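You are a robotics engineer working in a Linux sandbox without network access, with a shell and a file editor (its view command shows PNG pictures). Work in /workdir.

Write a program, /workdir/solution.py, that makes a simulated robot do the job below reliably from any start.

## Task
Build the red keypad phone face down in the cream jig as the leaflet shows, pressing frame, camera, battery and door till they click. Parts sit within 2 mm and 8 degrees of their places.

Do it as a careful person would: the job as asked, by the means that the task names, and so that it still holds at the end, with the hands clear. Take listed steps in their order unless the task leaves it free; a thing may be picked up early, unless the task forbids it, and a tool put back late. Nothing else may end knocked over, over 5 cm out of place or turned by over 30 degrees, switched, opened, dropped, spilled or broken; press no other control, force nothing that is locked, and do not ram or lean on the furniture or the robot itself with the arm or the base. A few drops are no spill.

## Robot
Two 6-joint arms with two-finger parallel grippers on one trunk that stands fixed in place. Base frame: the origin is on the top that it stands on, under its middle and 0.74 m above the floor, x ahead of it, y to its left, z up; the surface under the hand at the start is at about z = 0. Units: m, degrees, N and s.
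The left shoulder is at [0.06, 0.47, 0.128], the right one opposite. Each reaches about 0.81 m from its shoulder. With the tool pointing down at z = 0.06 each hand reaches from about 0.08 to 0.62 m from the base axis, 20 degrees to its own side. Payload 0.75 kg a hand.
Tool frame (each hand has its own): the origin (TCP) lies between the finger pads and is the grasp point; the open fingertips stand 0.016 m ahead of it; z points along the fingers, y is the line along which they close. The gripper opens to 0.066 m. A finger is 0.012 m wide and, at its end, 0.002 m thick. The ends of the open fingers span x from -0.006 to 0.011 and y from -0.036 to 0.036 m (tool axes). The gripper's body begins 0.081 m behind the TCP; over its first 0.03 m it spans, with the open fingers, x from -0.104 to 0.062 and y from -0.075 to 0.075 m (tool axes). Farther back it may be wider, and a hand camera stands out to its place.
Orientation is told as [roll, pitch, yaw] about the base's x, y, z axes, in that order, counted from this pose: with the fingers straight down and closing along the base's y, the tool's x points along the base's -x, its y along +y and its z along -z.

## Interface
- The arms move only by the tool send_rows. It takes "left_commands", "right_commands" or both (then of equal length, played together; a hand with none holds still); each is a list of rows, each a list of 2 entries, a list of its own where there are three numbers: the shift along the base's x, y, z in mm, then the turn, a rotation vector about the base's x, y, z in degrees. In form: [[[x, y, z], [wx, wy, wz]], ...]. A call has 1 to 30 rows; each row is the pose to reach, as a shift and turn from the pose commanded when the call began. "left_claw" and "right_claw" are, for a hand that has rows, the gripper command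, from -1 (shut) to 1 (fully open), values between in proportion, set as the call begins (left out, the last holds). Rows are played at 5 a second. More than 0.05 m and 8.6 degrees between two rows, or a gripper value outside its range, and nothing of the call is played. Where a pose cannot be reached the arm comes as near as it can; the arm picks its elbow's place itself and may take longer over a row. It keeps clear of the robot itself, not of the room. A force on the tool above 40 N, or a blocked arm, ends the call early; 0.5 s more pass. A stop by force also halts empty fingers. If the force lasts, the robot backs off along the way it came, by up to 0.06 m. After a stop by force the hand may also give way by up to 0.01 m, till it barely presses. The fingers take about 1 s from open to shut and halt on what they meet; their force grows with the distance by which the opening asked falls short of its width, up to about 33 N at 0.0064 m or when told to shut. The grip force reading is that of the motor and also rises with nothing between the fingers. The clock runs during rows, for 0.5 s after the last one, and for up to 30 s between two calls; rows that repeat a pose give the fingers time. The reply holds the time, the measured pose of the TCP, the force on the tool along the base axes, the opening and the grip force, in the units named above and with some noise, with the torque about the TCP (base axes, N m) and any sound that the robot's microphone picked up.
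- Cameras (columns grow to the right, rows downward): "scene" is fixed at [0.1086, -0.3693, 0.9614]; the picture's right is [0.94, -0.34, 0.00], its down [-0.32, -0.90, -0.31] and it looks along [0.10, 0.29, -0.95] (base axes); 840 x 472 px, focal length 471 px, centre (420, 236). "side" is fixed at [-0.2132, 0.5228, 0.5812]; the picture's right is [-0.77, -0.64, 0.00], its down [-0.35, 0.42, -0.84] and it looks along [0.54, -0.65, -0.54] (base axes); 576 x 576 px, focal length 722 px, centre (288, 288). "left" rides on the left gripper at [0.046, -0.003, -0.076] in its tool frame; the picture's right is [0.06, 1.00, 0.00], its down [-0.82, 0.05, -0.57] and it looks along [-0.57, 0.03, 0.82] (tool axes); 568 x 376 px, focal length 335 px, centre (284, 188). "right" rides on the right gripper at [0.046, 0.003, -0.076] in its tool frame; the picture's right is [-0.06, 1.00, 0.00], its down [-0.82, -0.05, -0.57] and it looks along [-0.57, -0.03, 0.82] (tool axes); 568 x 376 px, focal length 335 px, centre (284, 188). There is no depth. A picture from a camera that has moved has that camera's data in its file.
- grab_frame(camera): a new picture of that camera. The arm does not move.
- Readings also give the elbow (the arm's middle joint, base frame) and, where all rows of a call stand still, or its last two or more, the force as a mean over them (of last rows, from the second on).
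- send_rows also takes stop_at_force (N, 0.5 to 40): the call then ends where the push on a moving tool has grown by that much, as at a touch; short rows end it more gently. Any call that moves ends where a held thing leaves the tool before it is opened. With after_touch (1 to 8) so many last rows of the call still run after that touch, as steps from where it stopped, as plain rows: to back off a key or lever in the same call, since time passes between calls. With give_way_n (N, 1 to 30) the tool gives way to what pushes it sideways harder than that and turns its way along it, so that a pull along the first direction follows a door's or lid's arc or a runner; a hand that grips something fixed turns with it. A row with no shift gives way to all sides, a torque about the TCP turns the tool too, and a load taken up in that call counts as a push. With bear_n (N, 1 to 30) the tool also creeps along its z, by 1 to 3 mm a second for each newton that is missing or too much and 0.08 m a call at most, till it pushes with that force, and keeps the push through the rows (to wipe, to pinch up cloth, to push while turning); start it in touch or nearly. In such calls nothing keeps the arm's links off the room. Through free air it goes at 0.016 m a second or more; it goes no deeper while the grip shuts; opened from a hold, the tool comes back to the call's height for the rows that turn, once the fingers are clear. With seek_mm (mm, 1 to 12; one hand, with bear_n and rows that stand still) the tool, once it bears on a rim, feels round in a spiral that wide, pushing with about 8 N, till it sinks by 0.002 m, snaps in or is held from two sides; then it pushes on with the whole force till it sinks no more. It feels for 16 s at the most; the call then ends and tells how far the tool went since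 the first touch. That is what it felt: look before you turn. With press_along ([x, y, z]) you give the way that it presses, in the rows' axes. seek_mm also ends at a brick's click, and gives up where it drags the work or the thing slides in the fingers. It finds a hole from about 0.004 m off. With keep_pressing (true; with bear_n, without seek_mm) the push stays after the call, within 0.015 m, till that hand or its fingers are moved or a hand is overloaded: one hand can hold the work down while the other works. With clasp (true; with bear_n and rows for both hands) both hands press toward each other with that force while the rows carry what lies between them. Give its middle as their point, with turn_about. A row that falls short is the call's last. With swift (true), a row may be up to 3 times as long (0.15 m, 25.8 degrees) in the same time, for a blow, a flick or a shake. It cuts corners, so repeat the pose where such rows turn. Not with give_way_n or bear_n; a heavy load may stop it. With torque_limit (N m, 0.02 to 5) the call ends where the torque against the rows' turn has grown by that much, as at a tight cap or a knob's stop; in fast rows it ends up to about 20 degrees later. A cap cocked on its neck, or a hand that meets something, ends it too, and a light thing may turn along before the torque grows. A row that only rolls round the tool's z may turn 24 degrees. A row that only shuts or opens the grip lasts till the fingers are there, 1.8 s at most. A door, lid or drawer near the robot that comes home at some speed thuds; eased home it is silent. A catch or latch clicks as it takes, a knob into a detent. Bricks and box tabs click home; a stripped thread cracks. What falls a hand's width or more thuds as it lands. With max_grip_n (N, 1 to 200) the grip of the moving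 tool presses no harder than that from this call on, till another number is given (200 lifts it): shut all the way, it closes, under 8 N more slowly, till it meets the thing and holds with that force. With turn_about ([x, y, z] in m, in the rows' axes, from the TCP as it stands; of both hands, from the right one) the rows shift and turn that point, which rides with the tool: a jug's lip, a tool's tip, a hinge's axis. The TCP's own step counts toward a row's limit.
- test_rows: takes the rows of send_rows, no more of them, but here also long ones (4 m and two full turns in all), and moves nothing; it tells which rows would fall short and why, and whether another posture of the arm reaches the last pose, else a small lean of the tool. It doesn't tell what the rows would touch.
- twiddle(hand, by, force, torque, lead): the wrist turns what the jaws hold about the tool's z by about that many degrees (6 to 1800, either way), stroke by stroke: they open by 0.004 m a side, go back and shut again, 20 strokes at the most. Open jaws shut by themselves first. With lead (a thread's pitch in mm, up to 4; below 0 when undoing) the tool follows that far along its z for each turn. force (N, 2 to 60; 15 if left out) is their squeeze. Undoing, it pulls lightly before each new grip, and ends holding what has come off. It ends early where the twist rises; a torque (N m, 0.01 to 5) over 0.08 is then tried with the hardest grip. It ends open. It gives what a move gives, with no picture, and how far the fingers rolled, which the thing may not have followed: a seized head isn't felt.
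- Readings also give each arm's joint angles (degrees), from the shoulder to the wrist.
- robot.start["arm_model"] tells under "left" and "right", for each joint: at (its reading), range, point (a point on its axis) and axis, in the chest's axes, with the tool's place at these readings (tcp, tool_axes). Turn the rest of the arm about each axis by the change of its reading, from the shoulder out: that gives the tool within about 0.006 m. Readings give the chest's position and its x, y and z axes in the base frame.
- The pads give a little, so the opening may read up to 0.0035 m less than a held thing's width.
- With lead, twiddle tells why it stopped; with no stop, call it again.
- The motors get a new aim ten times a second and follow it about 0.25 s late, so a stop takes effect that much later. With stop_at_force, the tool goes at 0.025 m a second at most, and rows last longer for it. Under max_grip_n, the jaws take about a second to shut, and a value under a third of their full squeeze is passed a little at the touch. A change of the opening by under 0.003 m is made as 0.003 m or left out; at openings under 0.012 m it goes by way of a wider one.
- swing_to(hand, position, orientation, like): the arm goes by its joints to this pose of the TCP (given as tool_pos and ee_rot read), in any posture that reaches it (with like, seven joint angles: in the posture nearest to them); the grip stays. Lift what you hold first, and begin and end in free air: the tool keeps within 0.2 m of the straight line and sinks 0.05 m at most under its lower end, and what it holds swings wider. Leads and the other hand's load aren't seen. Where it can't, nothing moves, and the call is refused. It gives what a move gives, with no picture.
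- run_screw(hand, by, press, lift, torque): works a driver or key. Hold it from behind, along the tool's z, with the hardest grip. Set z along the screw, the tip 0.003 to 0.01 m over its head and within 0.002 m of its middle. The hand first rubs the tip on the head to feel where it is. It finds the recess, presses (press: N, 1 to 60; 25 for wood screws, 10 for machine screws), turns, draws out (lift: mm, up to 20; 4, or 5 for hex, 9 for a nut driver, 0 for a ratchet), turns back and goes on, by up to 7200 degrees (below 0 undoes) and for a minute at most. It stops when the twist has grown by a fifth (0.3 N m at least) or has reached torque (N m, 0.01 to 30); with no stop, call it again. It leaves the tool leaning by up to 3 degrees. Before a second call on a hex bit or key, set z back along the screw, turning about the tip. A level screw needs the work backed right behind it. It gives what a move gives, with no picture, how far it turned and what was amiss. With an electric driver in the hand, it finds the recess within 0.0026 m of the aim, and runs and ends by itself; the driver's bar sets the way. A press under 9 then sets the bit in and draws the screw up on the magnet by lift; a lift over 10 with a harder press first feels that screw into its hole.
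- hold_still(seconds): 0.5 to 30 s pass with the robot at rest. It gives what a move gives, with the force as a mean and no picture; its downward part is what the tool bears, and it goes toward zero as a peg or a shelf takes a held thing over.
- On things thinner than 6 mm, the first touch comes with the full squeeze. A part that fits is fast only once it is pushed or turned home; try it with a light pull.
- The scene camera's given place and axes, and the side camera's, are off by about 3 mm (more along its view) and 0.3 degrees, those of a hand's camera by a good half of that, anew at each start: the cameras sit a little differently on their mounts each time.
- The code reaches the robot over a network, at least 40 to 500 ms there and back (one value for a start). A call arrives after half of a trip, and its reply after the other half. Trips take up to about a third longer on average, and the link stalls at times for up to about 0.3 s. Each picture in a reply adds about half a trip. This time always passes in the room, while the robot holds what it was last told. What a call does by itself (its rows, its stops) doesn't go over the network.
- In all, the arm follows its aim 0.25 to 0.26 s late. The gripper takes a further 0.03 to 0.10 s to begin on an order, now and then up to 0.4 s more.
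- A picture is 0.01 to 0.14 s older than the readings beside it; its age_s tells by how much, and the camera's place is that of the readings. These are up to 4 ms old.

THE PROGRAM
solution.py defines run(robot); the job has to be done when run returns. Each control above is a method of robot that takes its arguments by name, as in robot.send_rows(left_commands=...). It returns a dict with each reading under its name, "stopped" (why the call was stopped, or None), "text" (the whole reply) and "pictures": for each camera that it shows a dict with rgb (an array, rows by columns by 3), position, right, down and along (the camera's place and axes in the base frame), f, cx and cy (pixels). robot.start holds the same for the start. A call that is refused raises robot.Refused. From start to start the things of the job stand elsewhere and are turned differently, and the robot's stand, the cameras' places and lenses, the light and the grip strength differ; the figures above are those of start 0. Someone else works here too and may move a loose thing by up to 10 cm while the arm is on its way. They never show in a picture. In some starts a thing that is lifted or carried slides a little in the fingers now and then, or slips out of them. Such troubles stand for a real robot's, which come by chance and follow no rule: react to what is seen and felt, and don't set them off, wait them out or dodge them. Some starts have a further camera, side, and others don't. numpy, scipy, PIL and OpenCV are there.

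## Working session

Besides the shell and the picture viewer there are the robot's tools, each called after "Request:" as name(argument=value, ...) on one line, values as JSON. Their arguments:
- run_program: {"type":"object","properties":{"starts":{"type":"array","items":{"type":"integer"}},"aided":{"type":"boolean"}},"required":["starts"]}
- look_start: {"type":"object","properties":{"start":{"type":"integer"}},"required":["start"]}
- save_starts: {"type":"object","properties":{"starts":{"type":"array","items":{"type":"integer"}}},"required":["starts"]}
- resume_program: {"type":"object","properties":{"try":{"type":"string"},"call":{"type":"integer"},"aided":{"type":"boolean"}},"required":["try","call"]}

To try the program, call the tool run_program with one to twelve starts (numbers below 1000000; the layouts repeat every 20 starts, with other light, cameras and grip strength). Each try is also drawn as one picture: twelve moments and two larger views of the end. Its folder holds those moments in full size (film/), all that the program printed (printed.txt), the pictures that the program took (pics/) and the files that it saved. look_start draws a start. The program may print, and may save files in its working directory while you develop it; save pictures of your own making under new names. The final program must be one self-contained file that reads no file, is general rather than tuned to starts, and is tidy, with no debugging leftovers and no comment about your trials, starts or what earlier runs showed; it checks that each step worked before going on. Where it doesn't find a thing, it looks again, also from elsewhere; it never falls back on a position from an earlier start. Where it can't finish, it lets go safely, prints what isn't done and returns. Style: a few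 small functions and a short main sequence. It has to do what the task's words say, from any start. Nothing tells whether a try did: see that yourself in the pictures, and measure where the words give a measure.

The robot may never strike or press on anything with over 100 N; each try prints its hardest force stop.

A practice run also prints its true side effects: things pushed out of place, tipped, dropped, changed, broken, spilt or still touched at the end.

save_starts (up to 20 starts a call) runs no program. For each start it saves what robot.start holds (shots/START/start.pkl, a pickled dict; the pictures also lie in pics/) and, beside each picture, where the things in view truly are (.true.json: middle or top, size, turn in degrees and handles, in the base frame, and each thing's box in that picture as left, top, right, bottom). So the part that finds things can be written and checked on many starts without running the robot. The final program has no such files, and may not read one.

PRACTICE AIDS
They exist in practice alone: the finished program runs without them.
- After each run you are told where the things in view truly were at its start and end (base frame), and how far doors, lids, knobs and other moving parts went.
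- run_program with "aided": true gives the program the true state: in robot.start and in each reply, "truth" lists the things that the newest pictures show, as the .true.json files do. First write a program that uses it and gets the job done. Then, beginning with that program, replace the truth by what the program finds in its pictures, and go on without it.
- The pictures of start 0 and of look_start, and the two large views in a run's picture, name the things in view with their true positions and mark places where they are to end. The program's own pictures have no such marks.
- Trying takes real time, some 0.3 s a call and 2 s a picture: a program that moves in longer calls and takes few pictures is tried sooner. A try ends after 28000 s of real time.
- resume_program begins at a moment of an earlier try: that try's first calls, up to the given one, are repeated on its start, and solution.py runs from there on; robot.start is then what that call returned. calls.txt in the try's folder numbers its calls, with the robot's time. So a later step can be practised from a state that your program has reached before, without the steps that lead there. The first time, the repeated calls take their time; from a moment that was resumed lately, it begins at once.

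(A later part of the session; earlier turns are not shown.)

```bash
cd /workdir; cat src/c_parts.py src/d_arm.py
```

```text
# ---------------------------------------------------------------- the kit
# A thing's origin is the middle of its underside (the jig's: of its top); x points to the phone's top end.

class Thing:
    def __init__(self, name, size, edges, period=360):
        self.name, self.size, self.edges, self.period = name, np.array(size, float), np.vstack(edges), period
        self.pose = None        # where it was last seen
        self.built = None       # its pose on the jig, once it is in
        self.post = None        # its place on the small parts' rest

    def corners(self, T):
        return carry(T, np.array(list(itertools.product((-.5, .5), (-.5, .5), (0, 1)))) * self.size)

    def goes(self, base, seat, rim, tips, top, grip=9, click=False):
        """Its seat on another thing, and from how high over it it is let go; how high on it the
        fingertips hold it, and how hard; how high its middle is, where they press it."""
        self.base, self.seat, self.rim, self.click = base, flat(*seat), rim, click
        self.tips, self.top, self.grip = tips, top, grip
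        return self


def board_outline(z=1):
    corners = [(-44, -21.4), (47.5, -21.4), (47.5, -16), (53, -16), (53, 16), (47.5, 16), (47.5, 21.4),
               (-44, 21.4), (-44, 16), (-53, 16), (-53, -16), (-44, -16)]
    return [line((*a, z), (*b, z), (1, -1, 0), 0) for a, b in zip(corners, corners[1:] + corners[:1])]


def kit():
    """The jig, and the parts in the leaflet's order."""
    three, gold_edge = (-1, 0, 1), (-1, -.8, -.2)
    jig = Thing("jig", (146, 70, 4), [
        panel(0, 0, 0, 146, 70, (-1, -.6, -.3), 5.2),
        *(disc(67.5 * i, 29 * j, 1, 2.85, (1, 0, -1), count=12) for i in (-1, 1) for j in (-1, 1))], 180)
    housing = Thing("front housing", (112, 48, 5), [
        panel(0, 0, 4.2, 111.8, 47.9, FROM_RED, 5.5, 1.5), panel(21.9, 0, 2.3, 37.9, 30.9, TO_RED),
        *(panel(7.7 * i - 37.55, 11.35 * j + .15, 2.3, 6.3, 10, TO_RED, 1.5) for i in range(5) for j in three)])
    display = Thing("display", (41, 34, 2.7), [
        panel(0, 0, 2.7, 41, 34, DARKER, 1.5, 0), line((-19, -9.1, 2.7), (-9, -9.1, 2.7), (0, .5, 1)),
        line((-7.9, -8, 2.7), (-7.9, 8, 2.7), (0, .5, 1)), line((-9, 9.1, 2.7), (-19, 9.1, 2.7), (0, .5, 1))])
    keymat = Thing("keymat", (40, 36.2, 2.7), [
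        panel(0, 0, 2.7, 40, 36.2, DARKER, 2), disc(14.6, 0, 3.1, 5, (1, 1, .5)),
        *(disc(7.7 * i - 15.6, 11.35 * j, 3.1, 1.3, LIGHTER, count=6) for i in range(4) for j in three)])
    microphone = Thing("microphone", (8, 8, 3), [
        panel(0, 0, 3, 8, 8, FROM_BLUE, 1.2, 0), disc(0, 0, 3, 2.2, (-1, -.2, 1), count=12)], 90)
    earpiece = Thing("earpiece", (7, 12, 3), [
        panel(0, 0, 3, 7, 12, (1, .7, .3), 1.2, 0), panel(0, 0, 3, 4.4, 8.3, gold_edge)], 180)
    board = Thing("circuit board", (106, 42.8, 2.4), [
        *board_outline(), panel(22, 0, 2.3, 28, 38, DARKER), panel(-19, 0, 1.9, 14, 16, (0, 1, 0), foot=1),
        panel(-49.5, 0, 2.4, 5.9, 7.9, DARKER)])
    frame = Thing("middle frame", (112, 48, 7), [
        panel(0, 0, 6, 111.8, 47.7, LIGHTER, 5.5, 0), panel(0, 0, 7.3, 29.7, 19.7, DARKER, 2),
        *(panel(3 * i - 5, 2.53 * j, 6.15, 3.3, 1.5, gold_edge, .3) for i in (-1, 1) for j in three),
        *(disc(26.5, 9.4 + 3.5 * j, 9.3, 1, gold_edge, count=4) for j in three)])
    camera = Thing("camera", (9, 9, 5), [
        panel(0, 0, 3.9, 9, 9, (1, .3, -1.2), .8, 0), disc(0, 0, 6, 1.8, (1, .7, -1.7), count=24)], 90)
    motor = Thing("vibration motor", (10, 10, 3), [
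        disc(0, 0, 3, 4.9, (-.5, -.8, -1), count=20), disc(0, 0, 3, 3.35, (-.2, 0, 1))], 0)
    speaker = Thing("loudspeaker", (17.8, 17.8, 4.5), [
        disc(0, 0, 4.2, 8.9, (1, .7, .3), 0, 28), disc(0, 0, 4.6, 6, DARKER, count=24)], 0)
    sim = Thing("SIM card", (25, 15, .8), [
        panel(0, 0, .8, 25, 15, FROM_GOLD, 2.9, 0), panel(-8.56, 0, .8, 5, 13, FROM_BLUE)])
    battery = Thing("battery", (53, 34, 4.6), [
        panel(-2.3, 0, 4.6, 48.4, 34, DARKER), line((26.5, -16, 4.6), (26.5, 3, 4.6), (1, .6, 0), 0),
        *(panel(25.1, 9.5 + 3.5 * j, 4.6, 3.25, 2.35, gold_edge, .4) for j in three)])
    door = Thing("battery door", (112, 48, 7.5), [
        panel(0, 0, 5.8, 112, 48, FROM_RED, 5.5, 0), disc(42.4, 0, 7.6, 4.9, (0, -1, -1)),
        disc(42.4, 0, 7.6, 3.7, LIGHTER), *(panel(3 * i - 48.4, -9, 7.7, 1.3, 12, TO_RED, .3) for i in range(5))])
    for part, post in ((earpiece, (-50, -82)), (microphone, (0, -82)), (camera, (50, -82)), (speaker, (-50, -8)),
                       (motor, (5, -8)), (sim, (55, -8)), (battery, (0, 70))):
        part.post = flat(*post)
    return jig, [
        housing.goes(jig, (0, 0, 0), rim=3, tips=1.8, top=4.2, grip=14),
        display.goes(housing, (22, 0, 1.85), rim=3, tips=1.1, top=2.9),
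        keymat.goes(housing, (-22, 0, 1.75), rim=3.1, tips=1.1, top=3.1, grip=6),
        microphone.goes(housing, (-49, 0, 1.7), rim=3.1, tips=1, top=3.2),
        earpiece.goes(housing, (49, 0, 1.7), rim=3.1, tips=1, top=3.2),
        board.goes(housing, (0, 0, 5.9), rim=3, tips=-.8, top=1),
        frame.goes(housing, (0, 0, 4), rim=4.5, tips=2.5, top=6, grip=16, click=True),
        camera.goes(frame, (42, 0, 6), rim=3, tips=1.5, top=6, click=True),
        motor.goes(frame, (-41, 12, 6), rim=3, tips=1, top=3),
        speaker.goes(frame, (-41, -9, 6), rim=3, tips=1.8, top=4.6),
        sim.goes(frame, (0, 0, 5.9), rim=2.7, tips=-.6, top=.8, grip=5),
        battery.goes(frame, (0, 0, 7.4), rim=3, tips=2, top=4.6, grip=14, click=True),
        door.goes(frame, (0, 0, 6), rim=4, tips=2.5, top=7.5, grip=14, click=True)]


# ---------------------------------------------------------------- an arm
# The hand's origin lies between the ends of the fingers.  With the fingers straight down its z is up,
# they close along its y, and its camera rides on the -x side.

HAND = pose((3.4, 0, 16), np.diag([-1., 1, -1]))
JOINTS = [0, 1, 3, 4, 5, 6]
OPEN, CRUISE = 66, 42
SPRINGS = np.array([43, 265, 227, 10.4, 37, 10.4]) * RAD    # N m a degree
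BLADE = np.array([(-4.85, -.1, 0), (4.85, -.1, 0), (30, 6.9, 69), (-4.85, 2, 0), (-14.5, 22.9, 48)])
KNUCKLE = np.array([(-16, 9, 46), (-16, 60, 46), (33, 6, 66), (33, 60, 66)])
BULK = np.array([(x, y, z) for x, w, z in ((0, 38, 0), (-62, 75, 97), (107, 75, 97)) for y in (-w, w)])


def finger(points, opening, side):
    return (points + (0, opening / 2, 0)) * (1, side, 1)


def finger_edges(opening):
    rows = []
    for side in (1, -1):
        toe, heel, root, corner, ridge = finger(BLADE, opening, side)
        for a, b, count in ((toe, heel, 10), (heel, .7 * root + .3 * heel, 20), (.6 * ridge + .4 * corner, corner, 14)):
            rows.append(line(*(a, b)[::side], LIGHTER, count=count)[1:-1])
    return np.vstack(rows)


def intrusion(T):
    """How far a hand at T reaches toward the pole in the robot's middle and the leaflet at the back."""
    points = carry(T, np.vstack([BULK, (BULK[2:] + BULK[[3, 5, 2, 4]]) / 2]))
    return max(0, np.max(70 - norm(points[:, :2]))) * 3 + max(0, np.max(points[:, 0] - 440 - .45 * points[:, 2]))


class Arm:
    """Joint angles are as the motors read them.  error holds what the six joints, the camera's mount
    (shift and turn) and the lean of the arm's foot are off by."""

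    def __init__(self, robot, side):
        self.robot, self.side, self.sign = robot, side, 1 if side == "left" else -1
        model, chest = robot.start["arm_model"][side], np.array(robot.start["chest position"])
        self.q = self.home = np.array(model["at"])[JOINTS]
        self.limits = np.array(model["range"])[JOINTS].T
        self.points = 1000 * (np.array(model["point"])[JOINTS] + chest)
        self.axes = np.array(model["axis"])[JOINTS]
        self.axes /= norm(self.axes)[:, None]
        turn = Rotation.from_matrix(np.transpose(model["tool_axes"])).as_matrix()
        self.end = pose(1000 * (model["tcp"] + chest), turn) @ HAND
        self.mount = inv(self.end) @ camera_pose(robot.start["pictures"][side])
        self.error, self.pitches, self.clicks = np.zeros(14), [], 0
        # How far the command lies from a joint that turns down (row 0) or up (row 1), for its load.
        self.play = np.array([[-.34, -1.62, -1.1, -.1, -.15, -.25], [.34, -.36, -.12, .1, .15, .25]])
        self.read(robot.start)
        self.command = self.q + self.play.mean(0) * self.load(self.q)

    def chain(self, q):
        """The hand's pose at these joint angles, and its shift and turn for a degree of each."""
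        T, points, axes = np.eye(4), [], []
        for point, axis, angle in zip(self.points, self.axes, q - self.home):
            points.append(carry(T, point))
            axes.append(T[:3, :3] @ axis)
            turn = cv2.Rodrigues(axis * angle * RAD)[0]
            T = T @ pose(point - turn @ point, turn)
        T = T @ self.end
        return T, np.c_[np.cross(axes, T[:3, 3] - points) * RAD, axes].T

    def invert(self, T, q):
        for _ in range(30):
            now, J = self.chain(q)
            miss = gap(T, now)
            if abs(miss).max() < .002:
                break
            step = np.linalg.solve(J.T @ J + .003 * np.eye(6), J.T @ miss)
            q = np.clip(q + step * min(1, 20 / abs(step).max()), *self.limits)
        return q

    def foot(self, error):
        return nudge((*self.points[0], *error[12:], 0)) @ pose(-self.points[0])

    def hand_at(self, q, error=None):
        error = self.error if error is None else error
        return self.foot(error) @ self.chain(q + error[:6])[0]

    def camera_at(self, q, error):
        return self.hand_at(q, error) @ self.mount @ nudge(error[6:12])

    @property
    def hand(self):
        return self.hand_at(self.q)

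    def bearing(self, place):
        return np.arctan2(*(place[:2] - self.points[0, :2])[::-1]) / RAD

    def joints(self, T):
        """The joint angles for a pose of the hand, or None where it is out of easy reach."""
        bearing, T = self.bearing(T[:3, 3]), inv(self.foot(self.error)) @ T
        q = self.invert(T, np.array([-self.sign * bearing, 10, 90, 0, 80, self.sign * wrap(heading(T) - bearing)]))
        fits = norm(gap(T, self.chain(q)[0])) < .1 and 25 < q[2] < 160 and 15 < q[4] < 121 and abs(q[5]) < 165
        return q - self.error[:6] if fits else None

    def load(self, q):
        upper = self.points[2] - self.points[1]
        elbow = 306 * np.sin(np.arctan2(norm(upper[:2]), upper[2]) + (q[1] - self.home[1]) * RAD)
        reach = norm(self.hand_at(q)[:2, 3] - self.points[0, :2])
        return np.array([1, max(reach, 200) / 400, np.clip((reach - elbow) / 300, .6, 1.1), 1, 1, 1])

    def read(self, reply):
        self.reply, key = reply, self.side + "_"
        turn = Rotation.from_euler("xyz", reply[key + "ee_rot"], degrees=True).as_matrix() @ HAND[:3, :3]
        T = pose(1000 * np.array(reply[key + "tool_pos"]), turn) @ HAND
        q = np.array(reply[key + "joint angles"])[JOINTS]
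        now, J = self.chain(q)
        self.q = q + np.linalg.solve(J.T @ J + np.eye(6), J.T @ gap(T, now))
        self.opening = 1000 * reply[key + "gripper_width"]
        self.clicks += any("heard" in line and ("snap" in line or "click" in line) for line in reply["text"].split("\n"))

    def send(self, path, opening=None, **options):
        """Plays hand poses, as the motors would read them."""
        if opening is not None:
            options[self.side + "_claw"] = float(np.clip(2 * opening / OPEN - 1, -1, 1))
        for first in range(0, len(path), 30):
            part, start = path[first:first + 30], self.chain(self.command)[0] @ inv(HAND)
            rows = [gap(T @ inv(HAND), start).reshape(2, 3).tolist() for T in part]
            self.read(self.robot.send_rows(**{self.side + "_commands": rows}, **options))
            if self.reply["stopped"]:
                self.command = self.q
                raise Setback(self.reply["stopped"])
            self.command = self.invert(part[-1], self.q)

    def leg(self, start, end, pace):
        """Poses between two sets of joint angles, eased at both ends and never sagging below the line."""
        low, high = self.chain(start)[0][2, 3], self.chain(end)[0][2, 3]
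        for count in itertools.count(1):
            shares = np.cumsum(np.minimum(np.minimum(np.arange(count) + 1, count - np.arange(count)), 2.5))
            path = [self.chain(start)[0]]
            for share in shares / shares[-1]:
                T = self.chain(start + share * (end - start))[0]
                path.append(raised(T, max(0, low + share * (high - low) - T[2, 3])))
            steps = np.array([gap(a, b) for a, b in zip(path, path[1:])])
            if norm(steps[:, :3]).max() < pace and norm(steps[:, 3:]).max() < 8:
                return path[1:]

    def drive(self, *waypoints, pace=40, rest=0, opening=None):
        """Goes through sets of joint angles, leading each joint by what friction and weight hold it back."""
        path, q, command, self.pitches = [], self.q, self.command, []
        for goal in waypoints:
            lead = np.where(goal > q, self.play[1], self.play[0]) * self.load(goal)
            aim = np.where(abs(goal - q) > .012, goal + lead, command)
            path += self.leg(command, aim, pace)
            q, command = goal, aim
        self.send(path + path[-1:] * rest, opening)

    def travel(self, goal, opening=None):
        """Up, over and down to a pose of the hand."""
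        ends = [self.hand, goal]
        if norm(gap(*ends)[:2]) > 15 or norm(gap(*ends)[3:]) > 10:
            ends = [raised(T, CRUISE - T[2, 3]) for T in ends if T[2, 3] < CRUISE - 3] + [goal]
        else:
            ends = [goal]
        if self.joints(goal) is None:
            raise Trouble("a place is out of the %s arm's reach" % self.side)
        self.drive(*(q for q in map(self.joints, ends) if q is not None), rest=1, opening=opening)

    def off(self, goal, length):
        """How far the ends of a thing of that length in the hand lie beside where they should."""
        miss = abs(local_gap(self.hand, goal))
        return max(miss[0], miss[1] + length / 2 * RAD * miss[5])

    def settle(self, goal, length, within=.4, height=.6, tries=24):
        """Works the hand to a pose, till no end of a thing of that length is further off than within.

        The motors' aim scatters whenever it changes, most when the hand is told to turn.  So the hand is
        turned first, and then shifted by short pushes, between which friction holds the joints."""
        lever = length / 2 * RAD
        for _ in range(tries):
            miss = abs(local_gap(self.hand, goal))
            if self.off(goal, length) < within and miss[2] < height and miss[3:].max() < 1.2:
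                return True
            if not self.pitches or lever * miss[5] > .8 * within or miss[3:].max() > 1 or miss[:3].max() > 5:
                self.turn(goal)
            else:
                self.push(goal[:3, 3], within - lever * miss[5], height)
        return False

    def turn(self, goal):
        aim = self.invert(inv(self.foot(self.error)) @ goal, self.q + self.error[:6]) - self.error[:6]
        play = self.play * self.load(aim)
        hold = aim + play.mean(0)
        lead = np.where(abs(aim - self.q) > .25, aim + np.where(aim > self.q, play[1], play[0]), hold)
        lead[5] = aim[5] + np.sign(aim - self.q)[5] * .7
        self.send(self.leg(self.command, lead, 8) + [self.chain(hold)[0]] * 4)
        self.pitches = [hold[1] + hold[2] + self.q[4]]

    def push(self, place, within, height):
        """One push toward a place, with the hand's commanded turn, and so its pitch, kept as it is."""
        q, play, pitch = self.q, (self.play * self.load(self.q))[:, :3], np.mean(self.pitches[-4:])
        J, miss = self.chain(q)[1][:3], place - self.hand[:3, 3]
        slack = pitch - q[4] - np.sum((q[:3] + play.mean(0))[1:])
        waist, wrist = np.linalg.solve(J[:2, [0, 4]], miss[:2])
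        if abs(miss[2]) < .8 * height and abs(slack - wrist) < .35:
            step, share = np.array([waist, 0, 0]), np.array([0, .6, .4])
            hold = q[:3] + step + play.mean(0) + share * (slack - wrist)
            pulse = hold - share * .2 * np.sign(wrist) * (abs(wrist) * 3.8 > .6 * within)
        else:
            step = np.linalg.solve(J[:, :3] - np.outer(J[:, 4], (0, 1, 1)), miss - slack * J[:, 4])
            hold = q[:3] + step + play.mean(0)
            pulse = hold - (0, 0, .25 * np.sign(step[1]))
        needed, way = abs(step) > (.09 * within, .03, .1), np.int32(step > 0)
        pulse = np.where(needed, q[:3] + step + play[way, range(3)], pulse)
        turn, kept = self.chain(self.command)[0][:3, :3], self.pitches
        self.send([pose(self.chain(np.r_[a, q[3], pitch - a[1] - a[2], q[5]])[0][:3, 3], turn)
                   for a in (pulse, pulse, hold, hold)])
        short = step - (self.q - q)[:3]
        self.play[way, range(3)] += needed * np.clip(.35 * short + .04 * np.sign(short) * (short * step > .75 * step ** 2), -.08, .08)
        self.pitches = kept + [hold[1] + hold[2] + self.q[4] + .12 * np.tanh(2.5 * np.sum((pulse - hold)[1:]))]

    def bear(self, q, force, rows=6):
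        """Winds up the joints' springs so that the fingertips, at these joint angles, exert that force."""
        wound = self.chain(q + self.error[:6])[1][:3].T @ force / RAD / 1000 / SPRINGS
        play = self.play * self.load(q)
        aim = q + wound + play.mean(0) + np.tanh(wound / .05) * (play[1] - play[0]) / 2
        start = self.command
        self.send([self.chain(start + share * (aim - start))[0] for share in np.arange(1, rows + 1) / rows])

    def lift(self, by=22, opening=None):
        self.drive(self.invert(raised(self.chain(self.q)[0], by), self.q), pace=10, rest=1, opening=opening)

    def fingers(self, opening, **options):
        self.send([self.chain(self.command)[0]], opening, **options)

    def look(self):
        view = View(self.robot.grab_frame(camera=self.side)["pictures"][self.side])
        view.pose = self.camera_at(self.q, self.error)
        hidden = [carry(self.hand, finger(body, self.opening, side)) for body in (BLADE, KNUCKLE) for side in (1, -1)]
        view.bare = view.without()
        return view.without(*hidden)

    def vantage(self, place, distance, yaw=0, pitch=0, roll=0):
        """The hand's pose from which its camera looks at a place; yaw counts from the arm's bearing."""
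        turn = Rotation.from_euler("xyz", (roll, pitch, self.bearing(place) + yaw), degrees=True).as_matrix()
        return pose(place, turn) @ pose(-carry(self.mount, (0, 0, distance)))

    def anchor(self):
        """Sets the robot's command to the one kept here."""
        T = self.chain(self.command)[0]
        with contextlib.suppress(self.robot.Refused):
            self.read(self.robot.swing_to(
                hand=self.side, position=((T @ inv(HAND))[:3, 3] / 1000).tolist(),
                orientation=Rotation.from_matrix(T[:3, :3]).as_euler("xyz", degrees=True).tolist()))

    def park(self):
        """Draws back beside its own shoulder."""
        self.travel(flat(250, 390 * self.sign, 190, -20 * self.sign), OPEN)
        self.anchor()
```

```bash
cd /workdir; cat src/e_task.py; cat dev/mk.py dev/x2.py dev/x3.py; cat dev/hooks.py
```

```text
# ---------------------------------------------------------------- finding things

REST, TABLE, JIG_TOP = 16, 0, 12
MIDDLE = flat(290, -40, 0, -90)
SPOTS = [flat(x, y) for x in (140, 270, 400) for y in range(-380, 300, 150)]
JIG_VIEWS = [(180, 0, 0, 0), (150, 60, 0, 0), (150, -60, 0, 0), (220, 0, -22, 0), (170, 0, 0, 25),
             (170, 0, 0, -25), (150, 0, 22, 0), (140, 125, 5, 0), (140, -125, 5, 0), (135, 0, 0, 0)]


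def level(T, z=None):
    return flat(T[0, 3], T[1, 3], T[2, 3] if z is None else z, heading(T))


def calibrate(arm, jig):
    """Learns the arm's and its camera's errors, and the jig's pose, from views of the jig and the fingers."""
    angles, jigs, tips = [], [], []
    spread = np.r_[[4] * 6, [2] * 3, [.25] * 3, .5, .5, 8, 8, .3, .02, .02, 2]
    arm.jig = jig.pose

    def predict(x):
        return [inv(arm.camera_at(q, x[:14])) @ jig.pose @ nudge(x[14:]) for q in angles] + \
               [inv(arm.mount @ nudge(x[6:12]))] * len(tips)

    for stance in JIG_VIEWS:
        goal = arm.vantage(arm.jig[:3, 3], *stance)
        if arm.joints(goal) is None or intrusion(goal):
            continue
        arm.travel(goal, OPEN)
        view = arm.look()
        tries = []
        for tilt in itertools.product((0, -4, 4), repeat=2):
            _, guess = search(view, jig.edges, arm.jig @ nudge((0, 0, 0, *tilt, 0)), 50, 24)
            tries.append(Sighting(view, jig.edges, guess, (9, 9, 9, 5, 5, 5), (9, 7, 5, 4, 3, 2, 1.5, 1.5)))
            if tries[-1].score > .85:
                break
        best = max(tries, key=lambda s: s.score)
        if best.score > .7 and best.shown > .4:
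            angles.append(arm.q)
            jigs.append(best)
        tip = Sighting(view.bare, finger_edges(arm.opening), arm.hand, (3, 3, 3, .4, .4, .4), (12, 8, 5, 3, 2, 1.5))
        tips += [tip] if tip.score > .7 else []
        if jigs:
            x = adjust(jigs + tips, predict, spread)
            arm.error, arm.jig = x[:14], jig.pose @ nudge(x[14:])
    if len(jigs) < 4:
        raise Trouble("the %s hand does not see the jig well enough" % arm.side)


class Bench:
    """The two arms, the jig and the parts."""

    def __init__(self, robot):
        self.robot, self.arms, self.busy = robot, [Arm(robot, "left"), Arm(robot, "right")], None
        self.jig, self.parts = kit()
        self.jig.built, self.held = np.eye(4), None

    def use(self, arm):
        """Lets one arm work at a time."""
        if self.busy not in (None, arm):
            self.busy.park()
        self.busy = arm
        return arm

    def overview(self):
        self.use(None)
        return View(self.robot.grab_frame(camera="scene")["pictures"]["scene"])

    def survey(self):
        """Gives the jig and the parts a first place from the scene camera."""
        for arm in self.arms:
            arm.park()
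        view = self.overview()
        small = [part for part in self.parts if part.post is not None]
        score, rest = search(view, np.vstack([moved(p.edges, p.post) for p in small]), raised(MIDDLE, REST), 340)
        for part in small if score > .2 else []:
            part.pose = rest @ part.post
            view = view.without(part.corners(part.pose))
        for thing in [self.jig] + sorted(self.parts, key=lambda p: -p.size[0]):
            if thing.post is None:
                score, T = spot(view, thing, MIDDLE, 340)
                if score > .3:
                    thing.pose, view = T, view.without(thing.corners(T))
        if self.jig.pose is None:
            raise Trouble("the jig is not to be seen")
        self.jig.pose = level(self.jig.pose, JIG_TOP)

    def nearest(self, T):
        return sorted(self.arms, key=lambda arm: norm(arm.points[0, :2] - T[:2, 3]))

    def view_of(self, T, distance, stances, arms=None):
        """A hand's view of a place, from the first stance that is in reach and clear of the room."""
        options = []
        for arm, (rank, stance) in itertools.product(arms or self.nearest(T)[:1], enumerate(stances)):
            goal = arm.vantage(T[:3, 3], distance, *stance)
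            goal = raised(goal, max(0, CRUISE - goal[2, 3]))
            if arm.joints(goal) is not None:
                options.append((intrusion(goal) + rank, arm, goal))
        if not options:
            return None
        _, arm, goal = min(options, key=lambda option: option[0])
        self.use(arm).travel(goal, OPEN)
        return arm.look()

    def leads(self, part):
        """Poses at which a part may lie: where it was last seen, then the best of ever more views."""
        if part.pose is not None:
            yield part.pose
        known = [p.pose for p in self.parts[::-1] if p.pose is not None and p.built is None and p.size[0] < 30]
        around = part.pose if part.pose is not None else known[0] if known else self.jig.pose
        for place in [around, None] + sorted(SPOTS, key=lambda T: norm(gap(T, around)[:2])):
            if place is None:
                view, place, radius = self.overview(), MIDDLE, 340
            else:
                view, radius = self.view_of(place, 240, [(0, 25), (0, 10), (0, -5), (40, 10), (-40, 10)]), 170
            if view:
                score, T = spot(view, part, flat(*place[:2, 3], 0, heading(around)), radius)
                if score > .35:
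                    yield T

    def grasp(self, part, T):
        """The best arm for a part at T and its hand's pose on the part, or twice None."""
        seat, options = self.jig.pose @ part.base.built @ part.seat, [(np.inf, None, None)]
        for arm, turn, lean in itertools.product(self.arms, (0, 180), (0, -3, 3, -6, 6, -9, 9, -12, 12, -15, 15)):
            hold = flat(0, 0, part.tips, turn) @ nudge((0, 0, 0, 0, lean, 0))
            qs = [arm.joints(raised(end @ hold, 25)) for end in (T, seat)]
            if all(q is not None and q[2] > 30 for q in qs):
                cost = 4 * abs(lean) + intrusion(T @ hold) + sum(abs(q[5]) / 20 + abs(q[2] - 85) / 10 for q in qs)
                options.append((cost, arm, hold))
        return min(options, key=lambda option: option[0])[1:]

    def examine(self, part, lead):
        """Looks at a lead from the side and from above.  Tells whether the two views agree on the part."""
        arm, hold = self.grasp(part, lead)
        if not arm:
            return False
        yaw = wrap(heading(lead @ hold) - arm.bearing(lead[:3, 3]))
        first = self.view_of(lead, 135, [(yaw + k * np.sign(yaw), 0) for k in (-70, 70, -45, 45)] + [(0, -15)], [arm])
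        one = first and recognise(first, part, lead)
        if not one:
            return False
        part.pose = level(one.pose)
        other, hold = self.grasp(part, part.pose)
        if other is not arm:
            return False
        arm.travel(raised(part.pose @ hold, 22), min(OPEN, part.size[1] + 16))
        second = arm.look()
        two = recognise(second, part, part.pose)
        if not two:
            return False
        T = two.pose @ nudge(adjust([one, two], lambda x: [inv(v.pose) @ two.pose @ nudge(x) for v in (first, second)],
                                    (20, 20, 20, 2, 2, 10)))
        checks = [Sighting(view, part.edges, T, (.3, .3, .3, .3, .3, .3)) for view in (first, second)]
        agree = all(seen.score > .65 and norm(local_gap(seen.pose, T)[:3]) < 1 for seen in checks)
        part.pose = level(T if agree else two.pose)
        return agree

    def locate(self, part):
        """Finds a part, and ends with the open hand over it."""
        for lead in self.leads(part):
            for _ in range(3):
                part.pose = lead
                if self.examine(part, lead):
                    return
                if part.pose is lead:
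                    break
                lead = part.pose
        raise Trouble("the %s is not to be found" % part.name)

    def pick(self, part):
        self.locate(part)
        arm, hold = self.grasp(part, part.pose)
        arm.settle(part.pose @ hold, part.size[0], .8, .35)
        arm.fingers(0, max_grip_n=part.grip)
        self.held = inv(arm.hand) @ part.pose
        self.held[1, 3] = 0
        if self.holds(part):
            arm.lift(12)
        if not self.holds(part):
            raise Setback("the fingers missed it")

    def holds(self, part):
        return self.held is not None and -3.5 < self.busy.opening - part.size[1] < 2

    def seat(self, view, part):
        """A part's seat, from what a view shows of the jig and of the part that it goes on."""
        arm, base = self.busy, part.base
        built = [p for p in self.parts if p.built is not None]
        jig = Sighting(view.without(*(p.corners(arm.jig @ p.built) for p in built)), self.jig.edges, arm.jig,
                       (.7, .7, .4, .2, .2, .25), (6, 4, 3, 2, 1.5, 1.5)).pose
        if base is not self.jig:
            seen = Sighting(view.without(*(p.corners(jig @ p.built) for p in built if p.base is base)), base.edges,
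                            jig @ base.built, (.3, .3, .15, .02, .02, .3))
            if seen.shown > .1:
                base.built = level(inv(jig) @ seen.pose, base.built[2, 3])
        return jig @ base.built @ part.seat

    def aim(self, part):
        """From one picture: the hand's pose that puts the part, as it sits in the fingers, on its seat."""
        arm = self.busy
        view = arm.look()
        seen = Sighting(view, part.edges, arm.hand @ self.held, (1.5, .15, .3, .4, 1.5, .4), (6, 4, 3, 2, 1.5, 1.5))
        self.held = inv(arm.hand) @ seen.pose
        return self.seat(view.without(part.corners(seen.pose)), part) @ inv(self.held)

    def place(self, part):
        arm, length = self.busy, part.size[0] * bool(part.period)
        arm.travel(raised(arm.jig @ part.base.built @ part.seat @ inv(self.held), part.rim + 10))
        goal = self.aim(part)
        arm.settle(raised(goal, part.rim + 3), length, 1, 1.2)
        for _ in range(4):
            arm.settle(raised(goal, part.rim), length, .3, .5)
            goal = self.aim(part)
            if arm.off(goal, length) < .4:
                break
        part.pose, self.held = arm.hand @ self.held, None
        arm.fingers(part.size[1] + 6)
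        arm.lift()

    def inspect(self, part):
        """Looks at a part's seat.  Gives the seat's pose if the part lies within its lead-in, else None."""
        arm = self.busy
        seat = arm.jig @ part.base.built @ part.seat
        goal = pose(carry(seat, (0, 0, 27)), arm.hand[:3, :3])
        if norm(gap(goal, arm.hand)[:3]) > 8:
            arm.travel(goal)
        arm.fingers(OPEN)
        view = arm.look()
        seat = self.seat(view.without(part.corners(seat)), part)
        seen = Sighting(view, part.edges, seat, (2, 2, .5, 1.5, 1.5, 4), (8, 6, 4, 3, 2, 1.5))
        miss = abs(local_gap(seen.pose, seat))
        if seen.score > .4 and max(miss[0], miss[1] + part.size[0] / 2 * RAD * miss[5]) < 1.3 and miss[2] < 2.5:
            part.pose = level(seen.pose)
            part.offset = level(inv(seat) @ seen.pose, 0)
            return seat

    def press(self, part, seat):
        """Presses on a part with the shut fingertips.  Tells whether it clicked, or else is right down."""
        arm = self.busy
        goal = pose(carry(seat, (0, 0, part.top)), arm.hand[:3, :3])
        arm.travel(raised(goal, 9), 0)
        arm.settle(raised(goal, 3.5), 0, .6, 1)
        q = arm.joints(goal)
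        for force in range(4, 32, 4) if part.click else [3]:
            arm.bear(q, (0, 0, -force))
            if arm.clicks:
                break
        self.height = gap(arm.hand, goal)[2]
        arm.bear(q, (0, 0, 0))
        arm.lift()
        return arm.clicks > 0 if part.click else self.height < .9

    def recover(self, part):
        """Gets the hand clear after a setback, and notes where a part that left it should be."""
        arm = self.busy
        if self.held is not None and not self.holds(part):
            part.pose, self.held = level(arm.hand @ self.held, min(REST, arm.hand[2, 3])), None
            arm.fingers(min(OPEN, max(arm.opening, part.size[1]) + 6))
        arm.lift(max(3, CRUISE + 10 - arm.hand[2, 3]))
        arm.anchor()

    def fit(self, part):
        """Picks a part, places it, presses it home and checks it; after a setback, goes on from how things stand."""
        placed = False
        for arm in self.arms:
            arm.clicks = 0
        for _ in range(8):
            try:
                if not placed:
                    if not self.holds(part):
                        self.pick(part)
                    self.place(part)
                    placed = True
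                seat = self.inspect(part)
                if seat is not None and self.press(part, seat) and self.inspect(part) is not None:
                    part.built = part.base.built @ part.seat @ part.offset
                    return
                placed = part.click and self.busy.clicks > 0
            except Setback as setback:
                print("Setback with the %s: %s" % (part.name, setback))
                self.recover(part)
        raise Trouble("the %s does not go in" % part.name)


def spot(view, thing, near, radius):
    """The best match of a thing in a wide view, on a rest or on the table."""
    return max((search(view, thing.edges, level(near, z), radius, thing.period) for z in (REST, TABLE)),
               key=lambda match: match[0])


def recognise(view, part, near):
    """A good sighting of a part close to a pose, or None."""
    best = None
    for reach, turn, z in ((15, 30, near[2, 3]), *((45, 360, z) for z in (REST, TABLE, 8, 24))):
        _, guess = search(view, part.edges, level(near, z), reach, min(turn, part.period))
        seen = Sighting(view, part.edges, guess, (3, 3, 2, 1, 1, 4), (6, 4, 3, 2, 1.5, 1.5))
        if seen.shown > .3 and seen.score > (best.score if best else .72):
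            best = seen
        if best and best.score > .85:
            break
    return best


def run(robot):
    bench = Bench(robot)
    bench.survey()
    for arm in bench.arms[::-1]:
        calibrate(bench.use(arm), bench.jig)
    for part in bench.parts:
        bench.fit(part)
    bench.use(None)
import sys,lib
s=lib.build()
if sys.argv[1:]!=['final']:
    s+=open('/workdir/dev/hooks.py').read()+(open(sys.argv[1]).read() if sys.argv[1:] else '')
open('/workdir/solution.py','w').write(s);compile(s,'s','exec');print(len(s.split('\n')),'lines')
def main(robot):
    b = Bench(robot); b.survey()
    print('survey', [(t.name[:4], t.pose is not None and p6(t.pose)[[0, 1, 2, 5]].round()) for t in [b.jig] + b.parts if t.post is None or t.name == 'battery'])
    for arm in b.arms[::-1]: calibrate(b.use(arm), b.jig)
    save(b)
    for p in b.parts: b.fit(p)
    b.use(None)
    print('ALL DONE' + ' ' * 3000)
BASE = 330
def main(robot):
    b = restore(robot, '/workdir/runs/026_start0/state_330.pkl')
    for p in b.parts[7:]: b.fit(p)
    b.use(None)


# ======== dev hooks
import pickle, time, os, traceback
np.set_printoptions(precision=2, suppress=True, linewidth=200)
NM={'display':'display module','keymat':'rubber keymat','circuit board':'keypad circuit board','camera':'camera module','SIM card':'sim card','battery':'keypad battery'}
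class Spy:
    def __init__(s, robot):
        s.r, s.start, s.Refused, s.n, s.truth, s.t = robot, robot.start, robot.Refused, BASE, {}, 0
        s.f = open('calls.pkl', 'wb'); pickle.dump(('start', {}, robot.start), s.f)
    def __getattr__(s, name):
        def call(**kw):
            try: r = getattr(s.r, name)(**kw)
            except s.Refused as e:
                s.n += 1; print('   REFUSED', name, e); pickle.dump((name, kw, None), s.f); raise
            s.n += 1; s.last = r; s.t = r.get('t', s.t); pickle.dump((name, kw, r), s.f); s.f.flush()
            for t in r.get('truth') or []: s.truth[t['name']] = t
            extra = [l for l in r['text'].split('\n') if not l.startswith(('t:', 'left', 'right', 'chest', 'stops so far')) and l.strip()]
            if name != 'grab_frame' and (extra or r['stopped']): print('   ! #%d' % s.n, name, r['stopped'], extra)
            return r
        return call
SPY = None; VIEWS = []; VERB = 1
def p6(T): return np.r_[T[:3, 3], Rotation.from_matrix(T[:3, :3]).as_euler('xyz', degrees=True)]
def tr(name):
    t = SPY.truth.get(NM.get(name, name))
    return t and np.r_[np.array(t['centre'][:2]) * 1000, np.array(t['foot_top_z']) * 1000, t['yaw'], t['tilt']].round(1)
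def after(owner, name, fn):
    old = owner[name] if isinstance(owner, dict) else getattr(owner, name)
    def new(*a, **k):
        n0 = SPY.n; r = old(*a, **k); fn(r, n0, *a, **k); return r
    if isinstance(owner, dict): owner[name] = new
    else: setattr(owner, name, new)
LAST = [0, 0]; SIGHTS = []
def _s(r, n0, s, view, edges, guess, *a, **k):
    LAST[:] = s, guess; SIGHTS.append(s)
    if VERB > 1: print('     sight n%d score %.2f shown %.2f' % (len(edges), s.score, s.shown), local_gap(s.pose, guess))
after(Sighting, '__init__', _s)
after(Arm, 'settle', lambda r, n0, s, goal, *a, **k: VERB and print('   settle %s %d calls' % (r, SPY.n - n0), local_gap(s.hand, goal)))
after(Bench, 'aim', lambda r, n0, s, p: VERB and print('   aim #%d' % SPY.n, ' '.join('%.2f' % x.score for x in SIGHTS[-3 + (p.base is s.jig):]), 'hold', p6(s.held), 'on seat', local_gap(s.busy.hand @ s.held, r @ s.held), 'base', p6(p.base.built)[[0, 1, 5]]))
after(Arm, 'look', lambda r, n0, s: VIEWS.append((SPY.n - BASE, s.side, s.q.copy(), s.opening, r.pose)))
after(globals(), 'calibrate', lambda r, n0, arm, jig: print('cal', arm.side, arm.error, p6(arm.jig), 't', SPY.t))
after(Bench, 'locate', lambda r, n0, s, p: print(' located #%d' % SPY.n, p.name, s.busy.side, p6(p.pose)[[0, 1, 2, 5]], 'true', tr(p.name)))
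after(Bench, 'pick', lambda r, n0, s, p: print(' picked #%d' % SPY.n, 'width %.1f' % s.busy.opening, 'force', s.busy.reply[s.busy.side + '_grasp_force'], 'hold', p6(s.held)))
after(globals(), 'recognise', lambda r, n0, v, p, *a, **k: VERB and print('   rec #%d' % SPY.n, p.name, r and '%.2f' % r.score, r and p6(r.pose)))
after(Bench, 'inspect', lambda r, n0, s, p: print(' inspect #%d' % SPY.n, r is not None, '%.2f' % LAST[0].score, local_gap(LAST[0].pose, LAST[1]), 'true', tr(p.name)))
after(Bench, 'press', lambda r, n0, s, p, *a: print(' press #%d' % SPY.n, '%.2f' % s.height, r, 'F', FORCE[-2]))
FORCE = []
after(Arm, 'bear', lambda r, n0, s, q, f, *a: FORCE.append(-f[2]))
def _f(r, n0, s, p):
    print('FIT #%d t%.0f' % (SPY.n, SPY.t), p.name); save(s)
after(Bench, 'fit', _f)
def save(b):
    r = b.robot; b.robot = None
    for a in b.arms: a.robot = None
    import io
    st = dict(arms=[dict(a.__dict__) for a in b.arms], busy=b.busy and b.busy.side, things=[(t.pose, t.built) for t in [b.jig] + b.parts])
    pickle.dump(st, open('state_%d.pkl' % (SPY.n), 'wb')); b.robot = r
    for a in b.arms: a.robot = r
def restore(robot, path):
    st = pickle.load(open(path, 'rb')); b = Bench.__new__(Bench); b.robot = robot; b.jig, b.parts = kit(); b.held = None; b.arms = []
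    for d in st['arms']:
        a = Arm.__new__(Arm); a.__dict__.update(d); a.robot = robot; a.clicks = 0; b.arms.append(a)
    b.busy = {a.side: a for a in b.arms}.get(st['busy'])
    for t, (T, B) in zip([b.jig] + b.parts, st['things']): t.pose, t.built = T, B
    return b
BASE = 0; final_run = run; main = None
def run(robot):
    global SPY
    SPY = Spy(robot); t0 = time.time()
    try: (main or final_run)(SPY)
    except Exception: print(traceback.format_exc()[-1200:])
    pickle.dump(VIEWS, open('views.pkl', 'wb')); print('calls', SPY.n, 'sim', SPY.t, 'real %.0f' % (time.time() - t0), 'cpu %.0f' % time.process_time())

def orbit(b, arm, places, stances, dist=128):
    b.use(arm)
    for place in places:
        for st in stances:
            goal = arm.vantage(carry(arm.jig, place), dist, *st)
            goal = raised(goal, max(0, 36 - goal[2, 3]))
            if arm.joints(goal) is not None and not intrusion(goal): arm.travel(goal, OPEN); arm.look()
```

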